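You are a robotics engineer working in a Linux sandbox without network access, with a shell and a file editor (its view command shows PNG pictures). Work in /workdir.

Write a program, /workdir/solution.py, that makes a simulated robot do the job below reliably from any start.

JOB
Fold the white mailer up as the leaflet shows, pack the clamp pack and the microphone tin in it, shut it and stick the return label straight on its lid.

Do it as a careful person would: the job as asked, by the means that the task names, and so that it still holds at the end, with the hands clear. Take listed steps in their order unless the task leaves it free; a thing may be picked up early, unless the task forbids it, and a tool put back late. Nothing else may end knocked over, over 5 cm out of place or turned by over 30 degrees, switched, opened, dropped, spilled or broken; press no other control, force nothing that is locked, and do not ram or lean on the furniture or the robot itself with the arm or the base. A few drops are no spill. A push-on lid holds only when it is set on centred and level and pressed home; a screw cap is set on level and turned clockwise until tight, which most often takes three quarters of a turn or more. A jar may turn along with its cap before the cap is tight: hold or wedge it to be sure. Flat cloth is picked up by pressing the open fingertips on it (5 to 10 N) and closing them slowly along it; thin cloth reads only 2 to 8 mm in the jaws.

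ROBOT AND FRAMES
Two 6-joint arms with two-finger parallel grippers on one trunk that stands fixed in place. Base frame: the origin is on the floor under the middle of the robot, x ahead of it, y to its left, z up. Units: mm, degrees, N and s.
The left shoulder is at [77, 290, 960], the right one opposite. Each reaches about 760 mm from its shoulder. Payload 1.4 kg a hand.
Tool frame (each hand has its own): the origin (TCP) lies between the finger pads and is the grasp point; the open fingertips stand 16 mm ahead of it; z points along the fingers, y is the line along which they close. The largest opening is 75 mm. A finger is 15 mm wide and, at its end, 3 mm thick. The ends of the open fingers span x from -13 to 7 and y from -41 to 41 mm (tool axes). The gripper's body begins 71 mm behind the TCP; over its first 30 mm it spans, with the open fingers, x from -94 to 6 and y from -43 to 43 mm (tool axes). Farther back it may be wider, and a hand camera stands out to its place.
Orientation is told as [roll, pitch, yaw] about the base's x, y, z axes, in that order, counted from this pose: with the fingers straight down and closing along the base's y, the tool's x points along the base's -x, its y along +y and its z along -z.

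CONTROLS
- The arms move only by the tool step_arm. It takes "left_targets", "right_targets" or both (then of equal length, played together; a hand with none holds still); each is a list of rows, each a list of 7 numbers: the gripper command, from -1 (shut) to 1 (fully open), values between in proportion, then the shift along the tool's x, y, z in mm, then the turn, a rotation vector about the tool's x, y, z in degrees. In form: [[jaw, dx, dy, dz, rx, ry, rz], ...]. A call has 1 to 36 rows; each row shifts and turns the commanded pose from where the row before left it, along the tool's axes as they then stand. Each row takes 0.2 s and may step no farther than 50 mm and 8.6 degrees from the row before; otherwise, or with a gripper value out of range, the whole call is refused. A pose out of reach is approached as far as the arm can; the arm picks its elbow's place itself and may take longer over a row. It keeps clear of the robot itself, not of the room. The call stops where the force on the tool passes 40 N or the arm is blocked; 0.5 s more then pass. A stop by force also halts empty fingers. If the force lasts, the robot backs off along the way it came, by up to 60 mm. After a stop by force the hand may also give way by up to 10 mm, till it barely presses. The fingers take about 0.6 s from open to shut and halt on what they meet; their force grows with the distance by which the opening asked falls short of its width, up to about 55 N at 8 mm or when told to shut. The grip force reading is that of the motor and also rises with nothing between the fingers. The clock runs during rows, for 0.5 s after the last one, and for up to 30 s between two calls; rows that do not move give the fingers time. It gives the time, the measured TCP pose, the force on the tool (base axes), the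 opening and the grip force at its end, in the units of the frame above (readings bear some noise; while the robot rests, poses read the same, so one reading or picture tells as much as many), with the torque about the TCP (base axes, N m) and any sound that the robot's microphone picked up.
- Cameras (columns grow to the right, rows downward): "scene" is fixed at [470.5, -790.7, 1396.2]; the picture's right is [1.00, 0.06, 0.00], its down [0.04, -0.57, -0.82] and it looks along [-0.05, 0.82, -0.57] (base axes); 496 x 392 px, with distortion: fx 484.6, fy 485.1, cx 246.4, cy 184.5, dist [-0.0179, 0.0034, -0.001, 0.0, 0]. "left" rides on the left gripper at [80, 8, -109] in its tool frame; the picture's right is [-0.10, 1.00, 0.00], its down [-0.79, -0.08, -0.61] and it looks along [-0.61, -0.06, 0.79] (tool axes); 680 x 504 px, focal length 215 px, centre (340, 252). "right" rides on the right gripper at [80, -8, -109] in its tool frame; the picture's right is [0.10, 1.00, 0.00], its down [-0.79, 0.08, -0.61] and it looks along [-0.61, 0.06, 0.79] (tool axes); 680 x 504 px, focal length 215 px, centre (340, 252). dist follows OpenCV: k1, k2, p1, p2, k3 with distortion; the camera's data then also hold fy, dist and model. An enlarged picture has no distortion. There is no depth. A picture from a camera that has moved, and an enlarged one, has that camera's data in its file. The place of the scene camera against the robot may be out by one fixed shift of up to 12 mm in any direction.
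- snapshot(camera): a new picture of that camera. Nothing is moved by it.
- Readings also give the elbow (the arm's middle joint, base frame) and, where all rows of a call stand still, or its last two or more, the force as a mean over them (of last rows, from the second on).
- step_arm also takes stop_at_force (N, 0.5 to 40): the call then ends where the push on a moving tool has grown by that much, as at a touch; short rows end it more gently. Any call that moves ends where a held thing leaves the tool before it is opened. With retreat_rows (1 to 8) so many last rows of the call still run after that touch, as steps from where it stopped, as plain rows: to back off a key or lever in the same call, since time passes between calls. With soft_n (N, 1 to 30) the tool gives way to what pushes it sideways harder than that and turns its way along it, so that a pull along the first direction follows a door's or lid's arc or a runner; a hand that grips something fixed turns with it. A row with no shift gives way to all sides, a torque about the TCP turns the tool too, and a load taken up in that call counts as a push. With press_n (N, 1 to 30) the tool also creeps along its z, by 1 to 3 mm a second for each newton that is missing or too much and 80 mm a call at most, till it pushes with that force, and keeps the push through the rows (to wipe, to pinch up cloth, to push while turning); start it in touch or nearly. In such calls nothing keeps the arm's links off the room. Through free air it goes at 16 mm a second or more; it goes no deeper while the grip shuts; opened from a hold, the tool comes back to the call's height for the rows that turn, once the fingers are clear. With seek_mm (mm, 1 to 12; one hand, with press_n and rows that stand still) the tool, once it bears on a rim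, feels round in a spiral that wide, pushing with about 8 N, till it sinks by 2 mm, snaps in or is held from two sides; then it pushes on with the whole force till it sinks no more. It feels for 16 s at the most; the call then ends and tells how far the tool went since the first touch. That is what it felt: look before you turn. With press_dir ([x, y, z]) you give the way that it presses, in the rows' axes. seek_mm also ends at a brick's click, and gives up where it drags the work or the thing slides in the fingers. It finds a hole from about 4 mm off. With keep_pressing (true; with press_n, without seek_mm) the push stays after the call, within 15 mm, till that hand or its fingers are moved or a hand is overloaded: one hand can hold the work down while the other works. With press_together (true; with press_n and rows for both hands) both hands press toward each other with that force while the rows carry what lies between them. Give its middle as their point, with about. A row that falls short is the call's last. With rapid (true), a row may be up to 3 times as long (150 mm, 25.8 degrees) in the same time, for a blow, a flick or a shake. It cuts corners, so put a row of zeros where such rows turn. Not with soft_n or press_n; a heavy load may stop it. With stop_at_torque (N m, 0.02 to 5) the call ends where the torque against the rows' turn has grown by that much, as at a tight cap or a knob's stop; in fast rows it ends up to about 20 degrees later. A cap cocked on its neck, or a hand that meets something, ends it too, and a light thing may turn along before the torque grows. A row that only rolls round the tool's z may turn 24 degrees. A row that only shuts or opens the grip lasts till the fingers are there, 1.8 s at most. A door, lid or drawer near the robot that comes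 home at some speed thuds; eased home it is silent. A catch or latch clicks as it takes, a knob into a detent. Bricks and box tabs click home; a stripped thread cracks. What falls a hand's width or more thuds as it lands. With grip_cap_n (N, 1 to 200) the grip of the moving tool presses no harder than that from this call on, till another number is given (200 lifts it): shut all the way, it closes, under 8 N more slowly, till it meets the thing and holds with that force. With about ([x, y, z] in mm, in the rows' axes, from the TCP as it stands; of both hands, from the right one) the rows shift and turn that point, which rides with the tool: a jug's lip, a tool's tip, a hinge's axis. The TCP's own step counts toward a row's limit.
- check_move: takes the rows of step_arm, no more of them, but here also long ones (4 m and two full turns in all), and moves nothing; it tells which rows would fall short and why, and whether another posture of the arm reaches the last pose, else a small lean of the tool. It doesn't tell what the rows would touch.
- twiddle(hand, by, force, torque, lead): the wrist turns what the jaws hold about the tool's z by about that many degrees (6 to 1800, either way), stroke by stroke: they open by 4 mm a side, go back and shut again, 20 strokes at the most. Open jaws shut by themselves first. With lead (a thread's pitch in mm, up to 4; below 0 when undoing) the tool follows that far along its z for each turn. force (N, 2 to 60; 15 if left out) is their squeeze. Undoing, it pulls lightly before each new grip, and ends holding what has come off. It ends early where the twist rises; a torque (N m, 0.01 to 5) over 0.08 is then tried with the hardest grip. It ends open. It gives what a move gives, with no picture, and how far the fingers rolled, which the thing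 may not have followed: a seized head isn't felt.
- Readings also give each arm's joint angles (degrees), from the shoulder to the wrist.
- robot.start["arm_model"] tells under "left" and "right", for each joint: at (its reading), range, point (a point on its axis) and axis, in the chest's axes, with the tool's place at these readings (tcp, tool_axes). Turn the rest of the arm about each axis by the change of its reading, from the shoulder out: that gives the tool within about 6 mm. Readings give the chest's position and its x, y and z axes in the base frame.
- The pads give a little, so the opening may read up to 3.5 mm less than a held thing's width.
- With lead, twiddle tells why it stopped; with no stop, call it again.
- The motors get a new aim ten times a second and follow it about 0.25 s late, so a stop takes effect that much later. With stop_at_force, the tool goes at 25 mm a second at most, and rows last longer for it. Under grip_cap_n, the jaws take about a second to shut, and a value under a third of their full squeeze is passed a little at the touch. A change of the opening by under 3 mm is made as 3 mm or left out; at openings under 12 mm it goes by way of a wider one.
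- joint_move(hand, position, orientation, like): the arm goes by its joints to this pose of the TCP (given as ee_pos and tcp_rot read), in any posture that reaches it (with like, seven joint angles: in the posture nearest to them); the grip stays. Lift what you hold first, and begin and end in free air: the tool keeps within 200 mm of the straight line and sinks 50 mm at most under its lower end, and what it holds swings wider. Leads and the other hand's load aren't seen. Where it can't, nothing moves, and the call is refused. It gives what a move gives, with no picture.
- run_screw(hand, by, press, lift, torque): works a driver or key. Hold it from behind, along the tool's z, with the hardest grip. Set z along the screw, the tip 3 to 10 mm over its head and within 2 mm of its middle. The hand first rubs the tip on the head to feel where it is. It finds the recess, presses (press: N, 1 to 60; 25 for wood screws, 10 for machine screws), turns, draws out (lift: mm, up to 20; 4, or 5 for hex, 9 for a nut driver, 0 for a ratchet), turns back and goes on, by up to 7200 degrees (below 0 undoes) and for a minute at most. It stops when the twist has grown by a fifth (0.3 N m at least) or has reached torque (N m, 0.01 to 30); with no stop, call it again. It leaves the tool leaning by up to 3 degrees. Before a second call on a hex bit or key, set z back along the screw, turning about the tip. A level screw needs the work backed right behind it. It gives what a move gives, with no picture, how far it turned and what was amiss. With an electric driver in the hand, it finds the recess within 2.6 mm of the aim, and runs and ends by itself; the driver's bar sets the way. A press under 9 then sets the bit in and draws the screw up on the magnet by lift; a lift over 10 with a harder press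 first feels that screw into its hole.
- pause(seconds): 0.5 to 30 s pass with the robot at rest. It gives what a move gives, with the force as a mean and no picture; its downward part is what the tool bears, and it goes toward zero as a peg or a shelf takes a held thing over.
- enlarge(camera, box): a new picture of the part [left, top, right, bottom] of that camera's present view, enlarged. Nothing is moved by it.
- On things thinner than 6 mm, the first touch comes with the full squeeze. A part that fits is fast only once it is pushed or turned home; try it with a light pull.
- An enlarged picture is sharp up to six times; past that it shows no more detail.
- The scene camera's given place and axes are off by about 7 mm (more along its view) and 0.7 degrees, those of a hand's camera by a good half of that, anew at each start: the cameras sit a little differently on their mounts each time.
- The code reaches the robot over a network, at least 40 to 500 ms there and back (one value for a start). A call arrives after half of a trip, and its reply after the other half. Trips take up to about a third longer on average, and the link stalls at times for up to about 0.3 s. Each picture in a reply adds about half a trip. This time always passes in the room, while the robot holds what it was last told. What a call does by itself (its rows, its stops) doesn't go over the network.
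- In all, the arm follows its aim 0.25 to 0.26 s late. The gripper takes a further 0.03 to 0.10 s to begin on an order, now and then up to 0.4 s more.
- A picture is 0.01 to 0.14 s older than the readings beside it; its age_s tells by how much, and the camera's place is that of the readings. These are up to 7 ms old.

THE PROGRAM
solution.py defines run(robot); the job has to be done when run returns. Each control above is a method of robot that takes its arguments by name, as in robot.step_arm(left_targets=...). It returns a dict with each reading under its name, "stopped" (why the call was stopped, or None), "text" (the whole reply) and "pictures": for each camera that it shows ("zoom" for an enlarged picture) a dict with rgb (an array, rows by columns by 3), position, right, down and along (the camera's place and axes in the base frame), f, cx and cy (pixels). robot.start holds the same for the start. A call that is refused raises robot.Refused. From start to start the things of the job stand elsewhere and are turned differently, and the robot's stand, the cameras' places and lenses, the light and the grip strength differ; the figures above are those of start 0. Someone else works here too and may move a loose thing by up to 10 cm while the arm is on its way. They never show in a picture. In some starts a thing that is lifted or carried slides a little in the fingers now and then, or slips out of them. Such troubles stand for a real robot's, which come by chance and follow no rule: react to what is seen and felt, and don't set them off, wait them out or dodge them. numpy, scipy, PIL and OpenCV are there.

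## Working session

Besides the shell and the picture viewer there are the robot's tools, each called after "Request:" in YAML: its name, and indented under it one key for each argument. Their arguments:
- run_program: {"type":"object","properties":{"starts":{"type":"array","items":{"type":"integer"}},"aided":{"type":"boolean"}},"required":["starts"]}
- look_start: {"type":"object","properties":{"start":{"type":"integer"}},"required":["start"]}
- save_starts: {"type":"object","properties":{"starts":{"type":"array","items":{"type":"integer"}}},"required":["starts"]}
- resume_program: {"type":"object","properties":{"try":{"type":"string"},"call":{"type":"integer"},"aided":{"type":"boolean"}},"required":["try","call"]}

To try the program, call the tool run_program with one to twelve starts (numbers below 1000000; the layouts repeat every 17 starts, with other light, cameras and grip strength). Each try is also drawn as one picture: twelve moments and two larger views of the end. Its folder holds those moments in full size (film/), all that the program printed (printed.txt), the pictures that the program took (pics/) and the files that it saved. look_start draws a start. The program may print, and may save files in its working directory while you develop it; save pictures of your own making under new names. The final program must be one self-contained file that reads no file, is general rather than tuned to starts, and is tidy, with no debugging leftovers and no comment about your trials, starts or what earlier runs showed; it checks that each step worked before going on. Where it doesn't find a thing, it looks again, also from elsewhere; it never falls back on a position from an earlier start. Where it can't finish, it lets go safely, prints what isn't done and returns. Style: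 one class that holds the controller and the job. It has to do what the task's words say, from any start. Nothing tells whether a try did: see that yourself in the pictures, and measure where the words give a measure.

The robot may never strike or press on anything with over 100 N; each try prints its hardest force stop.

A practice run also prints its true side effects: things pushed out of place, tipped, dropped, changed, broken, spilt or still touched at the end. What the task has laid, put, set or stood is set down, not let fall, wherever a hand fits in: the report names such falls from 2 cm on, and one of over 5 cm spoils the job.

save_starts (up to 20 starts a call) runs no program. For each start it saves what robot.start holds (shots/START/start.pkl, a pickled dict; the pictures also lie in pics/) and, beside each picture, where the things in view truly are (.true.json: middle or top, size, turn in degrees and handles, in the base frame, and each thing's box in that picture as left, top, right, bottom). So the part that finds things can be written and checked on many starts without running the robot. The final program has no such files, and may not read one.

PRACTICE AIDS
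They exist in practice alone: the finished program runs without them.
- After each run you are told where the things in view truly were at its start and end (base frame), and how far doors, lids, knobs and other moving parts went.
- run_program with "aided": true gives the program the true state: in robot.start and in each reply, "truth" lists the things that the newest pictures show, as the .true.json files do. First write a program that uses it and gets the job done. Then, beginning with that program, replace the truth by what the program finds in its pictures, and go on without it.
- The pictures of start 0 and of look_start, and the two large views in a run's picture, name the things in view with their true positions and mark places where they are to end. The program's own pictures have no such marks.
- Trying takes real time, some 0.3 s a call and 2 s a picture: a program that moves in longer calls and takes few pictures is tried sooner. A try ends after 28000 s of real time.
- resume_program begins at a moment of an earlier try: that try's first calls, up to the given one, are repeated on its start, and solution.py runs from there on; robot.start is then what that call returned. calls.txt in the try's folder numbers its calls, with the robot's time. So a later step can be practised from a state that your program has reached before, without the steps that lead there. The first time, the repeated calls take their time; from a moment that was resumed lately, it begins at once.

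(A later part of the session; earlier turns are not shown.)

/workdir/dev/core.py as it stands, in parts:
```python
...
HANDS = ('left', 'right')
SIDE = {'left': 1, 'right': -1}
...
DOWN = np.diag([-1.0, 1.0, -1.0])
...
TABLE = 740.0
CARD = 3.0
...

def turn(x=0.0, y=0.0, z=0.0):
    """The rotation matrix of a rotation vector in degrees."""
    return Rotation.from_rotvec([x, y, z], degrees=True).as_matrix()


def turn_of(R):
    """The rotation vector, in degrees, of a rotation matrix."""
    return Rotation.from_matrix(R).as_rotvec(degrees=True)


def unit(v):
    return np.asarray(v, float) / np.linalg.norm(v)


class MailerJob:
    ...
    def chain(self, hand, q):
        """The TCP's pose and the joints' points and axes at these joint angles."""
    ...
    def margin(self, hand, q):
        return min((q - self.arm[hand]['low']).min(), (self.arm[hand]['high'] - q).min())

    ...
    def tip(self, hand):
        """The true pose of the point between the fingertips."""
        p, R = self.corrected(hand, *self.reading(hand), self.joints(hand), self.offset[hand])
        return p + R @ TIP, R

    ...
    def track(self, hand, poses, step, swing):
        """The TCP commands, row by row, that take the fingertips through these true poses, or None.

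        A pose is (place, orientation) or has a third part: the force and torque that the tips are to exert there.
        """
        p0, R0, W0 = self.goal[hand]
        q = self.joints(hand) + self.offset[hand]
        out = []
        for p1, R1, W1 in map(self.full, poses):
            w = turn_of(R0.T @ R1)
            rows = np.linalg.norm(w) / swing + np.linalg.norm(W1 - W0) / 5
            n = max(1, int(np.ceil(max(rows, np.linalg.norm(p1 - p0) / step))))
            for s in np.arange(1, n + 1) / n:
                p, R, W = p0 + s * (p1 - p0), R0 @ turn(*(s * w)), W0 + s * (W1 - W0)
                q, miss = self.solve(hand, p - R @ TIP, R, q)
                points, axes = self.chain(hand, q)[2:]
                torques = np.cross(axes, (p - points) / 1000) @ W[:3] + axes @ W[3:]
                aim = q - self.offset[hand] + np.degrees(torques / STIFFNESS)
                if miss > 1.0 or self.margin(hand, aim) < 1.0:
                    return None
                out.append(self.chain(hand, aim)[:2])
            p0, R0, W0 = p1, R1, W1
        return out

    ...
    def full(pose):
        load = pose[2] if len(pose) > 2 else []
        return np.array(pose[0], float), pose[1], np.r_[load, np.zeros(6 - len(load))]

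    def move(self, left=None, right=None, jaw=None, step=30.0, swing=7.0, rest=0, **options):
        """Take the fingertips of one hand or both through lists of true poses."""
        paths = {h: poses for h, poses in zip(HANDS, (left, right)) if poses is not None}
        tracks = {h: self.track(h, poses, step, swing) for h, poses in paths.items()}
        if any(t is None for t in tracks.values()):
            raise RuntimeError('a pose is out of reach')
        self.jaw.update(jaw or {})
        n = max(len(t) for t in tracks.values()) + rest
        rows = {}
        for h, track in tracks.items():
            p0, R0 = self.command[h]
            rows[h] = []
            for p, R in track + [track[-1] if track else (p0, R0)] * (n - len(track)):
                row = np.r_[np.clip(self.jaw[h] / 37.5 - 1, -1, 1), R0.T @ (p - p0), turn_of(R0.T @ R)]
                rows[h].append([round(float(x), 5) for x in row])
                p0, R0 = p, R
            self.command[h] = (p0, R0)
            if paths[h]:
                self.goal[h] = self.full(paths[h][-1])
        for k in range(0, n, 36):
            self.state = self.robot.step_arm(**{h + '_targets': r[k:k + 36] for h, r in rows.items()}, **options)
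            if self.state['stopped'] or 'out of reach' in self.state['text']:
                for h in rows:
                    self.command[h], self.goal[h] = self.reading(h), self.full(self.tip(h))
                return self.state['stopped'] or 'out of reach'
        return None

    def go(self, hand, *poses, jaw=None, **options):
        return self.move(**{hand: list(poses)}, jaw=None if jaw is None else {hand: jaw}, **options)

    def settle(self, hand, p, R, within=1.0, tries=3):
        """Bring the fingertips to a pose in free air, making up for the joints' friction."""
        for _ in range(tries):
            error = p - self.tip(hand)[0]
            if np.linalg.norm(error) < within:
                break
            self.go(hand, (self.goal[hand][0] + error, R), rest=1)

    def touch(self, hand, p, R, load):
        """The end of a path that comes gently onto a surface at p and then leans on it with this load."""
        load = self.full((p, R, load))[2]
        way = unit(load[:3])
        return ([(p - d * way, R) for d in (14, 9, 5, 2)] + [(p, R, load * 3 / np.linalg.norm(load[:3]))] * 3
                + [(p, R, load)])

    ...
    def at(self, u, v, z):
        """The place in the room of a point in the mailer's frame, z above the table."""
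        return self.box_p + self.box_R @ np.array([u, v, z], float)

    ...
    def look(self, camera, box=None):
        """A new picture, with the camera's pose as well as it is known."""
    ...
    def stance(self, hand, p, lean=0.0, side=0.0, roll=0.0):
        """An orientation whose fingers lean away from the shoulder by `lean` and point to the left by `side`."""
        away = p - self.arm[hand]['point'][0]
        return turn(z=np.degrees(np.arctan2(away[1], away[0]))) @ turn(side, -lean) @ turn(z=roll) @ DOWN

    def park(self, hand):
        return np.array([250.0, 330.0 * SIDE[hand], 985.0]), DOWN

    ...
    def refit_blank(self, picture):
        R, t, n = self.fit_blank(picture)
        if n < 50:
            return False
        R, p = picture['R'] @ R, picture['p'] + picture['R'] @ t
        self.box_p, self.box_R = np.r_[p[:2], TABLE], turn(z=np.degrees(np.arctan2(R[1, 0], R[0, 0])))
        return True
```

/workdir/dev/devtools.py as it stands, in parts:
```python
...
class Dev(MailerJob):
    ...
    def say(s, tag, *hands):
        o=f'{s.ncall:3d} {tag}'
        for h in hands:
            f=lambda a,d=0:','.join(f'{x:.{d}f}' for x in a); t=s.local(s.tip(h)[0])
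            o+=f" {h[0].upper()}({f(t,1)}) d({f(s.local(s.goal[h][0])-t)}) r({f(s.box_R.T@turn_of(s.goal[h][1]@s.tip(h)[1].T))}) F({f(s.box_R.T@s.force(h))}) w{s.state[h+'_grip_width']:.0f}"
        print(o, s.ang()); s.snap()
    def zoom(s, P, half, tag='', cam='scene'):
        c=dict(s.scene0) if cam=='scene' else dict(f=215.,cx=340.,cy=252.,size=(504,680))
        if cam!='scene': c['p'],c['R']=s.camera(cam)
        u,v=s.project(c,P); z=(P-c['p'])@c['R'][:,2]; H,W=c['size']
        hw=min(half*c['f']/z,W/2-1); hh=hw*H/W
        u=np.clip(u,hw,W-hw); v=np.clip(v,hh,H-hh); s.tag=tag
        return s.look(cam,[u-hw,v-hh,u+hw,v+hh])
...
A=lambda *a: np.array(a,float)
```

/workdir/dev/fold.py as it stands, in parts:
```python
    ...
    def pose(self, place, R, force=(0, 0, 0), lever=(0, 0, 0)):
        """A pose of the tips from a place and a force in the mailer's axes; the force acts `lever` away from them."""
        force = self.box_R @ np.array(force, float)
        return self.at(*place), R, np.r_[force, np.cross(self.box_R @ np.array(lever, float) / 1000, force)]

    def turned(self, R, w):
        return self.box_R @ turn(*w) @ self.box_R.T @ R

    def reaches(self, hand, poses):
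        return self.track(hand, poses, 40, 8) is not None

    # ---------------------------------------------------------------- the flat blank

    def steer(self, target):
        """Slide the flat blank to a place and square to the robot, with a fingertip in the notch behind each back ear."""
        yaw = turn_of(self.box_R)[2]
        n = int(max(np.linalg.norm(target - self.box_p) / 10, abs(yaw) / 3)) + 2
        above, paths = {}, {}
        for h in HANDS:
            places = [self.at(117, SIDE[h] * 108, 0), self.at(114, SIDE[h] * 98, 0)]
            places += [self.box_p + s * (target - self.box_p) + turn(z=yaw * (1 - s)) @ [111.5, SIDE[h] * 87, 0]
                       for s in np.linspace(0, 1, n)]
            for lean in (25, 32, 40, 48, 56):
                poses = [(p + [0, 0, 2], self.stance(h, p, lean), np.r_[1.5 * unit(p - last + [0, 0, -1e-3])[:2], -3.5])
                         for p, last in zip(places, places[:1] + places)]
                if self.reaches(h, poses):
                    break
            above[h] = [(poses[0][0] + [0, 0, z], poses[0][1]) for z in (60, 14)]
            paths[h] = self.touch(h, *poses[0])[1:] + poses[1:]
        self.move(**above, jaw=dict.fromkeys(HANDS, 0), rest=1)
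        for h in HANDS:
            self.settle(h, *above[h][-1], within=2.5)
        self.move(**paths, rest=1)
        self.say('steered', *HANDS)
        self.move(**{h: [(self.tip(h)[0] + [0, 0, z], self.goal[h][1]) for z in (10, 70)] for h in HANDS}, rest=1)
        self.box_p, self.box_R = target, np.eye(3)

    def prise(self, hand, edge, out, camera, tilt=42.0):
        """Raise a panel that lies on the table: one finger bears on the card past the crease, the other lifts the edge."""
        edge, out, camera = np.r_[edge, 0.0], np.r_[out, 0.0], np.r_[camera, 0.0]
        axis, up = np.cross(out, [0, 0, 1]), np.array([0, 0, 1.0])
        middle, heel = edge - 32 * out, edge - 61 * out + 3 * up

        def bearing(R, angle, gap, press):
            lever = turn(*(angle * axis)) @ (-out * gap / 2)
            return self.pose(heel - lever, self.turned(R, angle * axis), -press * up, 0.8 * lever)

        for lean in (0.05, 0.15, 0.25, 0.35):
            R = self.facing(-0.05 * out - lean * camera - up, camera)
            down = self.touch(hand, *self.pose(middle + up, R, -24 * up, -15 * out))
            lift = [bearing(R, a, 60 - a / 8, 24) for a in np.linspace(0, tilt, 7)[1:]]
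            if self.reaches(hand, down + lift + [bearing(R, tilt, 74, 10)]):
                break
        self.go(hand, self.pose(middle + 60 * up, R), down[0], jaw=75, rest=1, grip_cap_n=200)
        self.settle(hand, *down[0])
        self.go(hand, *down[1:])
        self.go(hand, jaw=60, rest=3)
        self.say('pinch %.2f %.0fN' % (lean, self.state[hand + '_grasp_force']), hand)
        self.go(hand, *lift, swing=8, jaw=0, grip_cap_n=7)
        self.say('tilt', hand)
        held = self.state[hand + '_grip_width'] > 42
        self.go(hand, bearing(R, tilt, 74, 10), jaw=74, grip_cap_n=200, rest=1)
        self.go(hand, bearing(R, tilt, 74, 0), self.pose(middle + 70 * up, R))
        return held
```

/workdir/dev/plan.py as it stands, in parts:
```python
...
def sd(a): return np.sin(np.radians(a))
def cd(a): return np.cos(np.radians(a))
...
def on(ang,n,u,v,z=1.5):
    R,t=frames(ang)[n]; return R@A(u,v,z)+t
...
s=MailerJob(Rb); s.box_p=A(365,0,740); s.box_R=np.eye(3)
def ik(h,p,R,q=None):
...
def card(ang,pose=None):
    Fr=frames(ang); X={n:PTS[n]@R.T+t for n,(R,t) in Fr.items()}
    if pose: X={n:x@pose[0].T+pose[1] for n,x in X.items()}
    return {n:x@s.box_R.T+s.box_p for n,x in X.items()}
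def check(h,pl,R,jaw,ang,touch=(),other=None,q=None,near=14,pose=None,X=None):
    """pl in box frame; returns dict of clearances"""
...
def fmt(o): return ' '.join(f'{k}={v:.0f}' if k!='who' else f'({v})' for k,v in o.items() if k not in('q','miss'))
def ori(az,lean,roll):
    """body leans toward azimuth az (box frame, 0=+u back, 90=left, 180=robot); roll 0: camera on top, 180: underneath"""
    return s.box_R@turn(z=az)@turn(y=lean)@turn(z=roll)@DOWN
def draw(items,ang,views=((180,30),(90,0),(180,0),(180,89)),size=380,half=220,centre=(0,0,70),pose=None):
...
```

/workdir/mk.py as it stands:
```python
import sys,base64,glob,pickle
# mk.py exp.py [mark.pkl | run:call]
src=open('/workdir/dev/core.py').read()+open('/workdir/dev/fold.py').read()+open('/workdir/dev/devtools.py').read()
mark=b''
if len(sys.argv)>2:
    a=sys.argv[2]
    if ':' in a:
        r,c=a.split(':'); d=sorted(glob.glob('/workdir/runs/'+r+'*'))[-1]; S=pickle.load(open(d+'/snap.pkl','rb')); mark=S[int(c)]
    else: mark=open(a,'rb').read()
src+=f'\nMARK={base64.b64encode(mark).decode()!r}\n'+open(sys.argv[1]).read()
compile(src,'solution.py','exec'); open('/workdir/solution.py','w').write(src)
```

```bash
cd /workdir && python3 - <<'E'
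import re
t=open('dev/fold.py').read()
a=t.index('    def steer'); b=t.index('    def prise')
t=t[:a]+'''    def steer(self, target):
        """Slide the flat blank to a place and square to the robot, caged between two fingertips in opposite corners."""
        yaw, start = turn_of(self.box_R)[2], self.box_p
        n = int(max(np.linalg.norm(target - start) / 10, abs(yaw) / 4)) + 2
        slant = 1 if yaw > 0 else -1
        above, paths, ends = {}, {}, {}
        for h in HANDS:
            flip = SIDE[h] * np.array([slant, 1, 0])
            places = [self.at(*(flip * c)) for c in ((72, 150, 0), (70, 140, 0), (68, 132, 0), (62, 131, 0))]
            places += [start + s * (target - start) + turn(z=yaw * (1 - s)) @ (flip * [56, 130, 0]) for s in np.linspace(0, 1, n)]
            for lean in (5, 12, 20, 28, 36, 44):
                poses = [(p + [0, 0, 1], self.stance(h, p, lean), np.r_[3 * unit(p - last + [0, 0, -1e-3])[:2], -5])
                         for p, last in zip(places, places[:1] + places)]
                above[h] = [(poses[0][0] + [0, 0, z], poses[0][1]) for z in (60, 14)]
                if self.reaches(h, above[h] + poses + [(poses[-1][0] + [0, 0, 70], poses[-1][1])]):
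                    break
            paths[h], ends[h] = self.touch(h, *poses[0])[1:] + poses[1:], poses[-1]
        self.move(**above, jaw=dict.fromkeys(HANDS, 0), rest=1)
        for h in HANDS:
            self.settle(h, *above[h][-1], within=2.5)
        self.move(**paths, rest=1)
        self.say('steered', *HANDS)
        self.move(**{h: [(self.tip(h)[0] + [0, 0, z], self.goal[h][1]) for z in (0, 12, 70)] for h in HANDS}, rest=1)
        self.box_p, self.box_R = target, np.eye(3)

'''+t[b:]
open('dev/fold.py','w').write(t)
t=open('dev/core.py').read()
t+='''
    def leaning(self, toward, lean, roll):
        """The hand leans toward a bearing in the mailer's frame; with no roll its camera is on top."""
        return self.box_R @ turn(z=toward) @ turn(y=lean) @ turn(z=roll) @ DOWN
'''
open('dev/core.py','w').write(t)
E
cat > dev/e16.py <<'E'
def experiment(s):
    s.steer(A(365,5,740))
    print(s.refit_blank(s.look('right')),s.box_p,turn_of(s.box_R)); s.say('at')
    s.go('left',s.park('left'))
    for k in range(2):
        if s.prise('right',(0,-202.5) if 0 else (-25,-202.5),(0,-1),(-1,0),45): break
    s.say('side'); s.zoom(s.at(0,-50,20),220,'side')
E
python3 mk.py dev/e16.py tmp/cal0.pkl
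```

```text
(no output)
```

Request:
resume_program:
  try: "009_start0"
  call: 35
  aided: true

```text
start 0: the program ran to its end; ended at 88 s after 17 calls; force stops 0; side effects: none; picture: runs/026_start0/film.png
truly, at the start (base frame, mm): white mailer middle [432.0, -7.0, 741.0], turned -121.0 degrees; clamp pack middle [454.0, 276.0, 752.0], turned -25.0 degrees; white mailer inside top [435.0, -9.0, 743.0], turned -121.0 degrees; microphone tin middle [500.0, 360.0, 752.0], turned -29.0 degrees; return label middle [460.0, -315.0, 815.0], turned -101.0 degrees; white mailer left front ear middle [417.0, 122.0, 741.0], turned to -0.0 degrees (shut 90.0, open 0.0); white mailer front wall middle [364.0, 35.0, 741.0], turned to 0.0 degrees (shut 90.0, open 0.0); white mailer right front ear middle [312.0, -54.0, 741.0], turned to -0.0 degrees (shut 90.0, open 0.0); white mailer right wall top middle [358.0, -130.0, 741.0], turned to -0.0 degrees (shut 90.0, open 0.0); white mailer right inner wall middle [342.0, -156.0, 741.0], turned to -0.0 degrees (shut 90.0, open 0.0); white mailer left outer wall middle [490.0, 89.0, 741.0], turned to -0.0 degrees (shut 90.0, open 0.0); white mailer right outer wall middle [374.0, -103.0, 741.0], turned to -0.0 degrees (shut 90.0, open 0.0); white mailer left wall top middle [506.0, 117.0, 741.0], turned to -0.0 degrees (shut 90.0, open 0.0); white mailer left inner wall middle [522.0, 143.0, 741.0], turned to -0.0 degrees (shut 90.0, open 0.0); white mailer right back ear middle [446.0, -135.0, 741.0], turned to 0.0 degrees (shut 90.0, open 0.0); loan tray middle [477.0, 318.0, 744.0], turned -29.0 degrees
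truly, at the end (base frame, mm): white mailer middle [375.0, 7.0, 742.0], turned -95.0 degrees; clamp pack middle [454.0, 276.0, 752.0], turned -25.0 degrees; white mailer inside top [379.0, 6.0, 743.0], turned -95.0 degrees; microphone tin middle [500.0, 360.0, 752.0], turned -29.0 degrees; return label middle [460.0, -315.0, 815.0], turned -101.0 degrees; white mailer right inner wall middle [360.0, -167.0, 749.0], turned to 14.8 degrees (shut 90.0, open 0.0); white mailer right wall top middle [362.0, -137.0, 742.0], turned to 1.3 degrees (shut 90.0, open 0.0); white mailer right outer wall middle [365.0, -105.0, 742.0], turned to -0.0 degrees (shut 90.0, open 0.0); white mailer right front ear middle [288.0, -88.0, 742.0], turned to 0.0 degrees (shut 90.0, open 0.0); white mailer right back ear middle [444.0, -102.0, 742.0], turned to 0.0 degrees (shut 90.0, open 0.0); white mailer front wall middle [296.0, 14.0, 742.0], turned to 0.0 degrees (shut 90.0, open 0.0); white mailer back wall middle [455.0, -1.0, 742.0], turned to -0.0 degrees (shut 90.0, open 0.0); white mailer right lid wing middle [525.0, -100.0, 742.0], turned to 0.0 degrees (shut 90.0, open 0.0); label feeder middle [500.0, -323.0, 777.0], turned -101.0 degrees; white mailer lid middle [533.0, -7.0, 742.0], turned to 0.0 degrees (shut 90.0, open 0.0); white mailer left front ear middle [306.0, 115.0, 742.0], turned to 0.2 degrees (shut 90.0, open 0.0)
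truly, parts that move: white mailer left front ear turns from 90 (shut) to 0 (open) degrees: -0 at the start, -0 to 0.2 on the way, 0.2 at the end; white mailer front wall turns from 90 (shut) to 0 (open) degrees: 0 at the start, 0 to 0 on the way, 0 at the end; white mailer right front ear turns from 90 (shut) to 0 (open) degrees: -0 at the start, -0 to -0 on the way, 0 at the end; white mailer right wall top turns from 90 (shut) to 0 (open) degrees: -0 at the start, -0 to 8.6 on the way, 1.3 at the end; white mailer right inner wall turns from 90 (shut) to 0 (open) degrees: -0 at the start, -0.3 to 39.4 on the way, 14.8 at the end; white mailer left outer wall turns from 90 (shut) to 0 (open) degrees: -0 at the start, -0 to -0 on the way, 0 at the end; white mailer right outer wall turns from 90 (shut) to 0 (open) degrees: -0 at the start, -0.1 to -0 on the way, -0 at the end; white mailer left wall top turns from 90 (shut) to 0 (open) degrees: -0 at the start, -0 to -0 on the way, -0 at the end
 39 steered L(-171.0,72.4,0.5) d(-10,-11,1) r(-3,1,-0) F(4,4,4) w0 R(56.2,-107.0,0.0) d(-4,7,1) r(1,1,0) F(1,-6,5) w0  |box -54,-11,2 y27 t0
True [373.7   2.4 740. ] [ 0.   0.  -6.2]
 41 at  |box 2,6,2 y1 t0
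 48 pinch 0.05 11N R(-27.2,-175.8,-1.0) d(2,5,2) r(1,-0,0) F(0,2,23) w62  |box 1,4,2 y1 t0
 49 tilt R(-27.3,-161.9,21.0) d(2,1,1) r(-1,-1,1) F(-1,-4,23) w57 Rt=9 Ri=39 |box 1,5,2 y1 t0
 51 side Rt=1 Ri=15 |box 1,5,2 y1 t0
```

```bash
cd /workdir
cat > tmp/t.py <<'E'
exec(open('/workdir/dev/plan.py').read())
g=-1; h='right'
def tool(tilt,back=26): return turn(x=-g*tilt)@ori(180,back,180)
# (w,z) of inner finger's inner face tip, tilt, jaw, o, roll
K=[(216,7,52,0,0,15),(192,7,52,0,0,15),(184,24,52,0,8,22),(155,52,50,0,28,35),(120,76,45,20,48,50),(88,84,38,45,65,68),(60,78,30,60,82,82),(42,64,25,60,90,92),(42,45,18,58,90,120),(44,26,8,52,90,138),(60,20,3,30,90,160),(74,18,0,8,90,180)]
hold=('left',A(0,30,3),ori(90,45,-90),0); q2=ik('left',s.at(*hold[1]),hold[2])[0]; print(s.margin('left',q2))
ims=[];q=None
for k,(w,z,tilt,jaw,o,r) in enumerate(K):
    R=tool(tilt); out=A(0,g*cd(tilt),-sd(tilt)); p=A(0,g*w,z)+out*jaw/2
    ang=dict(F=83,B=70,RFe=88,RBe=88,LFe=80,LBe=80,Ro=o,Rt=r/2,Ri=r/2)
    c=check(h,p,R,jaw,ang,touch=('Ri','Ro','Rt'),other=hold+(q2,),q=q); q=c['q']; print(w,z,fmt(c),q)
    if k in (1,5,7,9): ims.append(draw([(h,p,R,jaw,q),hold+(q2,)],ang,views=((180,0),(-90,0)),size=380,centre=(0,-40,90)))
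cv2.imwrite('tmp/a.png',np.vstack([np.hstack(ims[:2]),np.hstack(ims[2:])]))
E
python3 tmp/t.py
```

```text
47.02376735298507
216 7 joint=32 card=65 (Rib) table=5 board=74 arm=270 [-12.9  36.8 142.8 -25.6  38.   12.8]
192 7 joint=30 card=46 (Rib) table=5 board=74 arm=247 [ -7.9  37.1 145.2 -33.7  40.4  19.8]
184 24 joint=29 card=41 (Rib) table=22 board=64 arm=235 [ -6.2  32.4 146.4 -31.9  41.3  22. ]
155 52 joint=27 card=32 (Rib) table=53 board=53 arm=201 [  0.9  23.4 148.2 -29.6  47.1  28.6]
120 76 joint=28 card=41 (Rib) table=67 board=52 arm=164 [  9.2  16.3 147.2 -23.6  56.2  32.8]
88 84 joint=31 card=33 (RFef) table=64 board=52 arm=131 [ 17.   13.7 144.2 -17.3  66.4  34.7]
60 78 joint=35 card=28 (RFef) table=58 board=52 arm=104 [ 24.7  14.6 139.5 -11.1  77.   36.2]
42 64 joint=39 card=12 (RFef) table=50 board=52 arm=87 [ 30.   17.9 135.7  -8.6  83.7  37.8]
42 45 joint=43 card=13 (RFef) table=40 board=52 arm=80 [ 33.2  21.2 132.2  -4.7  90.4  37.3]
44 26 joint=49 card=12 (RFef) table=34 board=54 arm=79 [ 37.6  25.6 126.    2.9  99.7  37.3]
60 20 joint=52 card=7 (RFef) table=35 board=54 arm=82 [ 39.1  27.2 123.3   7.1 103.9  37. ]
74 18 joint=53 card=-1 (RFef) table=35 board=55 arm=80 [ 39.9  28.2 121.6   9.7 106.3  36.9]
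```

View /workdir/tmp/a.png

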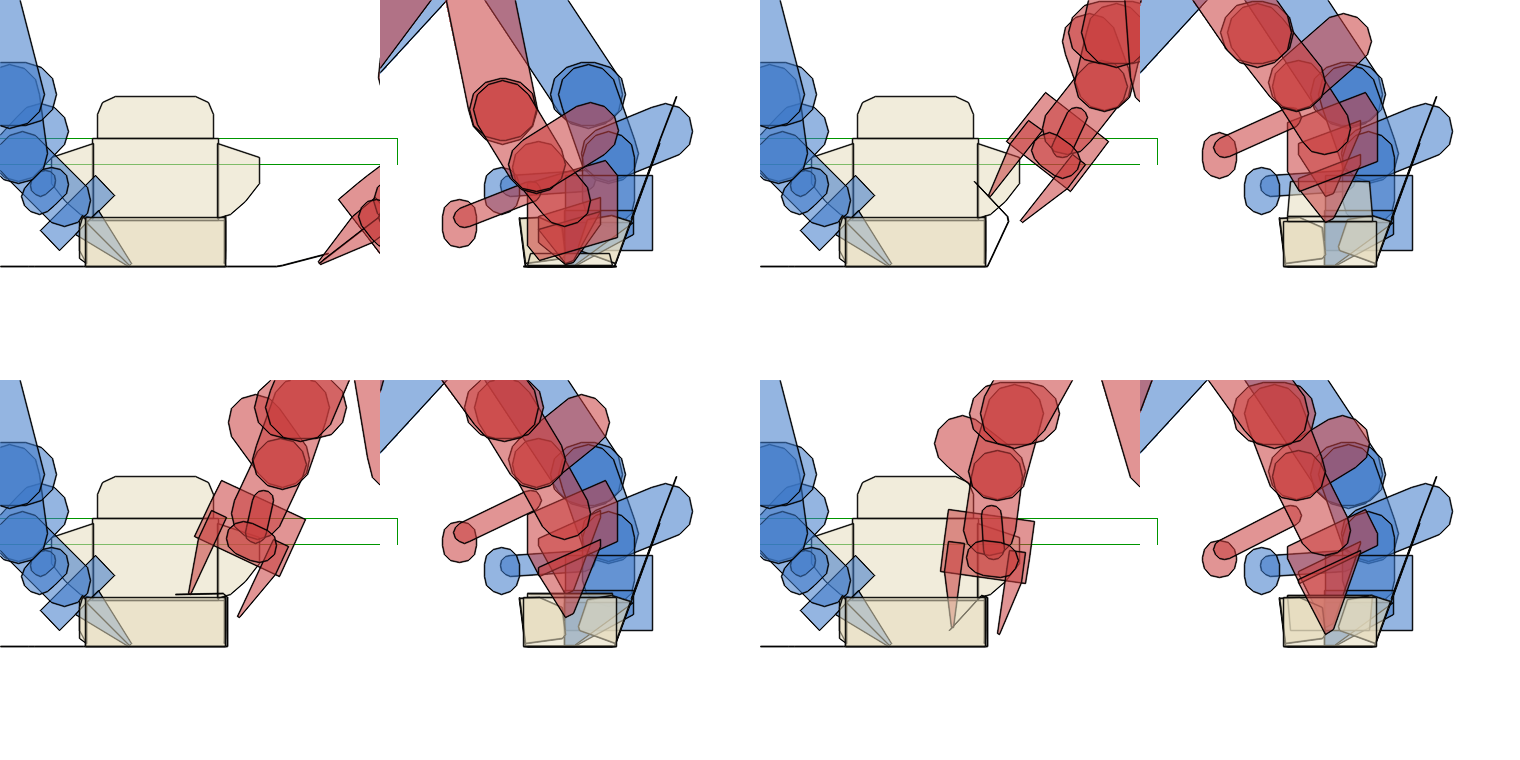

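```bash
cd /workdir && python3 - <<'E'
t=open('dev/core.py').read()
t=t.replace('''        A pose is (place, orientation) or has a third part: the force and torque that the tips are to exert there.
        """
        p0, R0, W0 = self.goal[hand]
''','''        A pose is a place and an orientation; the force and torque that the tips are to exert and the opening may follow.
        """
        p0, R0, W0 = self.goal[hand]
        jaw0 = self.jaw[hand]
''')
t=t.replace('''        for p1, R1, W1 in map(self.full, poses):
''','''        for pose in poses:
            p1, R1, W1 = self.full(pose)
            jaw1 = pose[3] if len(pose) > 3 else jaw0
''')
t=t.replace('''                out.append(self.chain(hand, aim)[:2])
            p0, R0, W0 = p1, R1, W1
''','''                out.append((*self.chain(hand, aim)[:2], jaw0 + s * (jaw1 - jaw0)))
            p0, R0, W0, jaw0 = p1, R1, W1, jaw1
''')
t=t.replace('''        tracks = {h: self.track(h, poses, step, swing) for h, poses in paths.items()}
        if any(t is None for t in tracks.values()):
            raise RuntimeError('a pose is out of reach')
        self.jaw.update(jaw or {})
''','''        self.jaw.update(jaw or {})
        tracks = {h: self.track(h, poses, step, swing) for h, poses in paths.items()}
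        if any(t is None for t in tracks.values()):
            raise RuntimeError('a pose is out of reach')
''')
t=t.replace('''            for p, R in track + [track[-1] if track else (p0, R0)] * (n - len(track)):
                row''','''            for p, R, self.jaw[h] in track + [track[-1] if track else (p0, R0, self.jaw[h])] * (n - len(track)):
                row''')
open('dev/core.py','w').write(t)
E
cat > dev/e17.py <<'E'
def hold(s,h,u,v,F=20):
    g=SIDE[h]; R=s.turned(s.leaning(180,26,180),(-g*22,0,0))
    down=s.touch(h,*s.pose((u,v,3),R,(0,0,-F)))
    s.go(h,s.pose((u,v,110),R),down[0],jaw=0,rest=1); s.settle(h,*down[0],within=2); s.go(h,*down[1:])
def roll(s,h):
    g=SIDE[h]
    def P(w,z,tilt,jaw,fw=0,fz=0):
        R=s.turned(s.leaning(180,26,180),(-g*tilt,0,0)); out=A(0,g*cd(tilt),-sd(tilt))
        return s.pose(A(0,g*w,z)+out*jaw/2,R,(0,g*fw,fz))+(jaw,)
    s.go(h,P(222,80,45,0),P(222,16,45,0),rest=1); s.settle(h,*P(220,12,45,0)[:2],within=2)
    s.go(h,P(216,3,45,0,0,-2),P(204,3,45,0,-2,-2),P(192,5,45,0,-2,0),step=8); s.say('in',h)
    s.go(h,P(184,24,45,0,-1,1),P(155,52,45,0,-1,1),step=12); s.say('a',h)
    s.go(h,P(120,76,42,20,-1.5,0.5),P(88,84,38,45,-2,0),step=15); s.say('b',h)
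    s.go(h,P(60,78,30,60,-2,-1),P(42,64,25,60,-1,-2),step=12); s.say('c',h); s.zoom(s.at(0,g*70,40),110,'c')
    s.go(h,P(42,45,18,58,0,-3),P(44,26,8,52,0,-3),step=8); s.say('d',h); s.zoom(s.at(0,g*70,40),110,'d')
    s.go(h,P(60,20,3,30,0,-2),P(68,18,0,18,0,-2),step=5,rest=2); s.say('e',h)
    s.go(h,P(74,18,0,9,0,-2),step=3,rest=3); s.say('f %.0fN'%s.state[h+'_grasp_force'],h); s.zoom(s.at(0,g*70,40),110,'f')
    s.go(h,P(74,18,0,30),rest=3); s.say('open',h)
    s.go(h,P(64,90,0,40),rest=3); s.say('up',h); s.zoom(s.at(0,g*70,40),110,'up')
def experiment(s):
    hold(s,'left',0,30); s.say('hold','left')
    roll(s,'right')
E
python3 mk.py dev/e17.py 026:51; tail -4 runs/026_start0/calls.txt
```

```text
49 83.3 s step_arm
50 84.8 s step_arm
51 87.5 s step_arm
52 87.6 s enlarge
```

Request:
resume_program:
  try: "026_start0"
  call: 51
  aided: true

```text
start 0: the program ran to its end; ended at 116 s after 19 calls; force stops 0; side effects: ml box is still touched; ml box right inner is still touched; picture: runs/027_start0/film.png
truly, at the start (base frame, mm): white mailer middle [432.0, -7.0, 741.0], turned -121.0 degrees; clamp pack middle [454.0, 276.0, 752.0], turned -25.0 degrees; white mailer inside top [435.0, -9.0, 743.0], turned -121.0 degrees; microphone tin middle [500.0, 360.0, 752.0], turned -29.0 degrees; return label middle [460.0, -315.0, 815.0], turned -101.0 degrees; white mailer left front ear middle [417.0, 122.0, 741.0], turned to -0.0 degrees (shut 90.0, open 0.0); white mailer front wall middle [364.0, 35.0, 741.0], turned to 0.0 degrees (shut 90.0, open 0.0); white mailer right front ear middle [312.0, -54.0, 741.0], turned to -0.0 degrees (shut 90.0, open 0.0); white mailer right wall top middle [358.0, -130.0, 741.0],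 turned to -0.0 degrees (shut 90.0, open 0.0); white mailer right inner wall middle [342.0, -156.0, 741.0], turned to -0.0 degrees (shut 90.0, open 0.0); white mailer left outer wall middle [490.0, 89.0, 741.0], turned to -0.0 degrees (shut 90.0, open 0.0); white mailer right outer wall middle [374.0, -103.0, 741.0], turned to -0.0 degrees (shut 90.0, open 0.0); white mailer left wall top middle [506.0, 117.0, 741.0], turned to -0.0 degrees (shut 90.0, open 0.0); white mailer left inner wall middle [522.0, 143.0, 741.0], turned to -0.0 degrees (shut 90.0, open 0.0); white mailer right back ear middle [446.0, -135.0, 741.0], turned to 0.0 degrees (shut 90.0, open 0.0); loan tray middle [477.0, 318.0, 744.0], turned -29.0 degrees
truly, at the end (base frame, mm): white mailer middle [375.0, 7.0, 741.0], turned -95.0 degrees; clamp pack middle [454.0, 276.0, 752.0], turned -25.0 degrees; white mailer inside top [379.0, 6.0, 743.0], turned -95.0 degrees; microphone tin middle [500.0, 360.0, 752.0], turned -29.0 degrees; return label middle [460.0, -315.0, 815.0], turned -101.0 degrees; white mailer right inner wall middle [370.0, -54.0, 829.0], turned to 16.3 degrees (shut 90.0, open 0.0); white mailer right wall top middle [369.0, -66.0, 801.0], turned to 1.0 degrees (shut 90.0, open 0.0); white mailer right outer wall middle [368.0, -72.0, 770.0], turned to 99.4 degrees (shut 90.0, open 0.0); white mailer left outer wall middle [385.0, 118.0, 742.0], turned to 0.0 degrees (shut 90.0, open 0.0); white mailer front wall middle [296.0, 14.0, 741.0], turned to -0.0 degrees (shut 90.0, open 0.0); white mailer back wall middle [455.0, 0.0, 741.0], turned to -0.0 degrees (shut 90.0, open 0.0); white mailer left front ear middle [306.0, 116.0, 742.0], turned to 0.2 degrees (shut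 90.0, open 0.0); white mailer left back ear middle [462.0, 102.0, 742.0], turned to 0.0 degrees (shut 90.0, open 0.0); white mailer left wall top middle [388.0, 150.0, 742.0], turned to -0.0 degrees (shut 90.0, open 0.0); white mailer right front ear middle [288.0, -88.0, 742.0], turned to 0.0 degrees (shut 90.0, open 0.0); white mailer right back ear middle [444.0, -102.0, 742.0], turned to 0.0 degrees (shut 90.0, open 0.0)
truly, parts that move: white mailer left front ear turns from 90 (shut) to 0 (open) degrees: -0 at the start, -0 to 0.2 on the way, 0.2 at the end; white mailer front wall turns from 90 (shut) to 0 (open) degrees: 0 at the start, 0 to 0 on the way, -0 at the end; white mailer right front ear turns from 90 (shut) to 0 (open) degrees: -0 at the start, -0 to -0 on the way, 0 at the end; white mailer right wall top turns from 90 (shut) to 0 (open) degrees: -0 at the start, -0 to 10 on the way, 1 at the end; white mailer right inner wall turns from 90 (shut) to 0 (open) degrees: -0 at the start, -0.3 to 39.4 on the way, 16.3 at the end; white mailer left outer wall turns from 90 (shut) to 0 (open) degrees: -0 at the start, -0 to -0 on the way, 0 at the end; white mailer right outer wall turns from 90 (shut) to 0 (open) degrees: -0 at the start, -0.1 to 143 on the way, 99.4 at the end; white mailer left wall top turns from 90 (shut) to 0 (open) degrees: -0 at the start, -0 to -0 on the way, -0 at the end
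 54 hold L(-4.7,36.2,2.0) d(5,-6,1) r(-1,-1,-0) F(-2,0,20) w0 Rt=1 Ri=15 |box 1,5,1 y1 t0
 58 in R(-6.0,-189.7,3.4) d(6,-2,2) r(-1,-1,-1) F(1,-3,-1) w0 Rt=3 Ri=20 |box 1,5,1 y1 t0
 59 a R(-1.3,-157.9,49.6) d(1,3,2) r(-0,0,0) F(-0,-2,-2) w0 Ro=23 Rt=10 Ri=32 |box 1,5,1 y1 t0
 60 b R(-0.3,-103.4,71.3) d(0,-2,-1) r(-1,-0,-1) F(-2,-1,-0) w45 Ro=84 Rt=6 Ri=24 |box 1,5,1 y1 t0
 61 c R(-0.6,-66.5,55.9) d(1,-3,-5) r(-2,0,-1) F(-1,-3,2) w60 Ro=120 Rt=5 Ri=23 |box 1,5,1 y1 t0
 63 d R(-1.2,-65.2,34.4) d(1,-5,-12) r(-2,-0,-0) F(-4,-5,11) w52 Ro=143 Rt=5 Ri=17 |box 1,5,1 y1 t0
 65 e R(3.4,-77.5,22.7) d(-3,1,-5) r(-0,1,0) F(1,-2,3) w18 Ro=138 Rt=1 Ri=17 |box 1,5,1 y1 t0
 66 f 0N R(2.6,-78.7,21.3) d(-3,0,-3) r(-0,1,0) F(-0,-1,4) w9 Ro=131 Rt=1 Ri=17 |box 1,5,1 y1 t0
 68 open R(2.4,-90.8,18.8) d(-2,2,-1) r(1,1,1) F(2,1,1) w30 Ro=135 Rt=1 Ri=17 |box 1,5,1 y1 t0
 69 up R(-2.3,-90.7,83.3) d(2,7,7) r(1,-0,0) F(0,-0,-2) w40 Ro=99 Rt=1 Ri=16 |box 1,5,1 y1 t0
```

```bash
cd /workdir
cat >> dev/plan.py <<'E'
def opt(fun,lo,hi,n=150,it=250,seed=0):
    rng=np.random.default_rng(seed); lo=A(*lo); hi=A(*hi); X=lo+(hi-lo)*rng.random((n,len(lo))); Y=[fun(x) for x in X]; out=[]
    for k in np.argsort(Y)[::-1][:2]:
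        x,y=X[k],Y[k]
        for i in range(it//2):
            z=np.clip(x+(hi-lo)*rng.normal(size=len(lo))*0.12*(1-i/(it//2))**1.5,lo,hi); w=fun(z)
            if w>y: x,y=z,w
        out.append((y,x))
    return sorted(out,key=lambda a:-a[0])
def score(c): return min(c['joint']*1.5,c['card'],c['table']+8,c['board']-10,c.get('arm',99)-15)
def union(states):
    Xs=[card(a) for a in states]; return {n:np.concatenate([X[n] for X in Xs]) for n in Xs[0] if n!='base' and any(a.get(n,0)!=0 or n in('B','lid','flap','F') or n[1:] in('w','Be','Fe') for a in states)}
E
cat > tmp/t.py <<'E'
exec(open('/workdir/dev/plan.py').read())
import sys
for top in (110,135):
  X=union([dict(B=b,F=17,Li=15) for b in np.linspace(70,top,5)])
  f=lambda x:check('left',A(x[0],x[1],3),ori(*x[2:]),0,{},X=X)
  for y,x in opt(lambda x:score(f(x)),(-35,20,60,20,-180),(10,60,200,65,180),100,160): print('hold',top,round(y),x,fmt(f(x)))
# pusher under right wing
def f(x):
    out=[];q=None
    for b,k in ((17,0),(45,.3),(90,.7),(135,1)):
        ang=dict(B=b,F=17,Ri=15); p=on(ang,'Rw',168,-105,-3); c=check('right',p,ori(*(x[:3]*(1-k)+x[3:]*k)),0,ang,touch=('Rw',),q=q); q=c['q']; out.append(c)
    return out
for x in ([-90,55,90,-90,70,130],[-90,55,90,-75,60,90],[-90,50,110,-80,60,120]):
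    print(x,[fmt(c) for c in f(A(*x))])
E
time python3 tmp/t.py
```

```text
hold 110 22 [ -4.5  32.5 173.6  34.5  92.6] joint=55 card=22 (Fb) table=16 board=55
hold 110 19 [-19.5  56.2 138.1  35.6 116.8] joint=33 card=19 (flapb) table=14 board=49
hold 135 0 [-16.1  47.6 165.4  45.9  99.5] joint=38 card=0 (lidb) table=11 board=10
hold 135 -4 [-12.   26.4 163.9  39.8  66.6] joint=42 card=-4 (lidb) table=3 board=11
[-90, 55, 90, -90, 70, 130] ['joint=33 card=33 (lidf) table=31 board=265', 'joint=29 card=35 (lidf) table=74 board=239', 'joint=23 card=37 (lidf) table=101 board=165', 'joint=19 card=38 (lidf) table=48 board=96']
[-90, 55, 90, -75, 60, 90] ['joint=33 card=33 (lidf) table=31 board=265', 'joint=31 card=35 (lidf) table=78 board=247', 'joint=30 card=36 (lidf) table=113 board=181', 'joint=29 card=37 (lidf) table=80 board=105']
[-90, 50, 110, -80, 60, 120] ['joint=39 card=35 (lidf) table=37 board=270', 'joint=35 card=36 (lidf) table=85 board=250', 'joint=31 card=37 (lidf) table=117 board=181', 'joint=28 card=38 (lidf) table=81 board=107']
real	0m4.565s
user	0m4.423s
sys	0m0.244s
```

```bash
cd /workdir && python3 - <<'E'
t=open('dev/core.py').read()
t=t.replace('''

def turn(x=0.0''','''
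UP = np.array([0.0, 0.0, 1.0])

# The panels of the blank, lying flat: u runs from the front wall to the lid and v to the left.
# name: (the panel that it hangs on, a point of its crease, the way it extends from there, its outline)
PANELS = {
    'base': (None, (0, 0), (0, 0), [(51.4, 83.3), (-51.4, 83.3), (-51.4, -83.3), (51.4, -83.3)]),
    'front': ('base', (-51.4, 0), (-1, 0), [(-51.4, 80.8), (-109, 80.8), (-109, -80.8), (-51.4, -80.8)]),
    'back': ('base', (51.4, 0), (1, 0), [(108.6, 80.8), (51.4, 80.8), (51.4, -80.8), (108.6, -80.8)]),
    'lid': ('back', (108.6, 0), (1, 0), [(208.5, 73.1), (108.6, 73.1), (108.6, -73.1), (208.5, -73.1)]),
    'flap': ('lid', (208.5, 0), (1, 0), [(260.3, 46), (254, 61.2), (239, 67.6), (208.5, 67.6), (208.5, -67.6), (239, -67.6),
                                         (254, -61.2), (260.3, -46)])}
for hand, side in SIDE.items():
    for name, parent, crease, outline in (
            ('front ear', 'front', 80, [(-55, 80), (-55, 124), (-59.2, 127.7), (-91.3, 127.6), (-105.6, 102.7), (-107, 80)]),
            ('back ear', 'back', 80, [(107, 80), (105.6, 102.7), (91.3, 127.6), (59.2, 127.7), (55, 124), (55, 80)]),
            ('outer', 'base', 83.3, [(53.3, 83.3), (53.3, 140.3), (-53.3, 140.3), (-53.3, 83.3)]),
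            ('top', hand + ' outer', 140.3, [(49.1, 140.3), (49.1, 147.1), (-49.1, 147.1), (-49.1, 140.3)]),
            ('inner', hand + ' top', 147.1, [(49, 147.1), (45.9, 202.5), (-45.9, 202.5), (-49, 147.1)]),
            ('wing', 'lid', 71.7, [(203, 71.7), (185.5, 120.4), (154.2, 120.4), (130.8, 104.6), (116, 87.3), (110, 71.7)])):
        PANELS[hand + ' ' + name] = (parent, (0, side * crease), (0, side), [(u, side * v) for u, v in outline][::side])


def turn(x=0.0''',1)
open('dev/core.py','w').write(t)
t=open('dev/fold.py').read()
t=t.replace('''    # ---------------------------------------------------------------- the flat blank
''','''    def slanted(self, hand, outward, back=26.0):
        """Jaws closing across the mailer, the hand leaning to its own side and toward the robot."""
        return self.turned(self.leaning(180, back, 180), (-SIDE[hand] * outward, 0, 0))

    def frame(self, panel, angles):
        """The turn and shift that take a panel of the flat blank to its place at these crease angles."""
        parent, crease, out, _ = PANELS[panel]
        if parent is None:
            return np.eye(3), np.zeros(3)
        R, t = self.frame(parent, angles)
        M, c = turn(*(angles.get(panel, 0) * np.cross(np.r_[out, 0], UP))), np.r_[crease, CARD / 2]
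        return R @ M, t + R @ (c - M @ c)

    def pushing(self, panel, spot, angles, R, force, behind=4.0):
        """The pose of a fingertip that pushes on the outside of a panel at a spot of the flat blank."""
        M, t = self.frame(panel, angles)
        return self.pose(M @ np.r_[spot, CARD / 2 - behind] + t, R, force * M[:, 2])

    def hold(self, hand, u, v, R, force=18.0):
        """Press the mailer to the table with shut fingertips."""
        down = self.touch(hand, *self.pose((u, v, CARD), R, -force * UP))
        self.go(hand, self.pose((u, v, 100), R), down[0], jaw=0, rest=1)
        self.settle(hand, *down[0], within=3, tries=1)
        self.go(hand, *down[1:])

    def lift(self, hand, height=100.0):
        p, R = self.tip(hand)[0], self.goal[hand][1]
        self.go(hand, (p, R), (np.r_[p[:2], TABLE + height], R))

    # ---------------------------------------------------------------- the flat blank
''')
t+='''
    # ---------------------------------------------------------------- walls and ears

    def raise_back(self, top=112.0):
        self.hold('left', -15, 50, self.leaning(145, 35, 110))

        def push(angle, v=-104.0, force=1.0, behind=6.0):
            R = self.leaning(-90, 55 + angle / 12, 90)
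            return self.pushing('right wing', (168, v), {'back': angle}, R, force, behind)

        R = push(0)[1]
        self.go('right', self.pose((160, -150, 90), R), self.pose((160, -140, 14), R), jaw=0, rest=1)
        self.go('right', self.pose((160, -104, 10), R), step=12)
        self.say('under', 'right')
        self.go('right', *[push(a) for a in np.linspace(15, top, 12)], step=15, rest=1)
        self.say('top', 'right')
        self.go('right', *[push(a, force=0) for a in np.linspace(top, 40, 6)], push(40, -150, 0), step=20)
        self.say('rest', 'right')

    def raise_front(self):
        self.hold('left', 28, 25, self.slanted('left', 30, 10))

        def push(angle, force, reach=40.0):
            R = self.turned(self.leaning(180, 28 - max(0, angle - 90) / 4, 180), (28, 0, 0))
            return self.pushing('front', (-51.4 - reach, -35), {'front': angle}, R, force)

        R = push(0, 0)[1]
        self.go('right', self.pose((-122, -35, 90), R), self.pose((-122, -35, 14), R), jaw=0, rest=1)
        self.go('right', self.pose((-120, -35, 3), R, (0, 0, -2)), self.pose((-100, -35, 4), R, (2, 0, -1)), step=8)
        self.say('under', 'right')
        self.go('right', *[push(a, 2) for a in np.linspace(20, 130, 12)], step=15, rest=1)
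        self.say('130', 'right')
        self.go('right', push(145, 5), push(150, 22), rest=1)
        self.say('150', 'right')
        self.go('right', push(145, 2), *[push(a, 0) for a in np.linspace(135, 55, 6)], step=20)
        self.lift('right')
        self.say('rest', 'right')
'''
open('dev/fold.py','w').write(t)
E
cat > dev/e18.py <<'E'
def experiment(s):
    for h,e,o,c,t in (('left',(-25,202.5),(0,1),(-1,0),45),('right',(-109,-50),(-1,0),(0,-1),36),('right',(106.3,-94),(1,0),(0,-1),48)):
        if h=='left': s.go('right',s.park('right'))
        for k in range(2):
            if s.prise(h,e,o,c,t): break
        s.say('prised')
        if h=='left': s.go('left',s.park('left'))
    s.zoom(s.at(50,-50,20),220,'prised')
    s.raise_back(); s.zoom(s.at(50,0,50),220,'back')
    s.lift('left'); s.lift('right',150)
    s.raise_front(); s.zoom(s.at(0,0,50),220,'front')
E
python3 mk.py dev/e18.py 026:51
```

```text
(no output)
```

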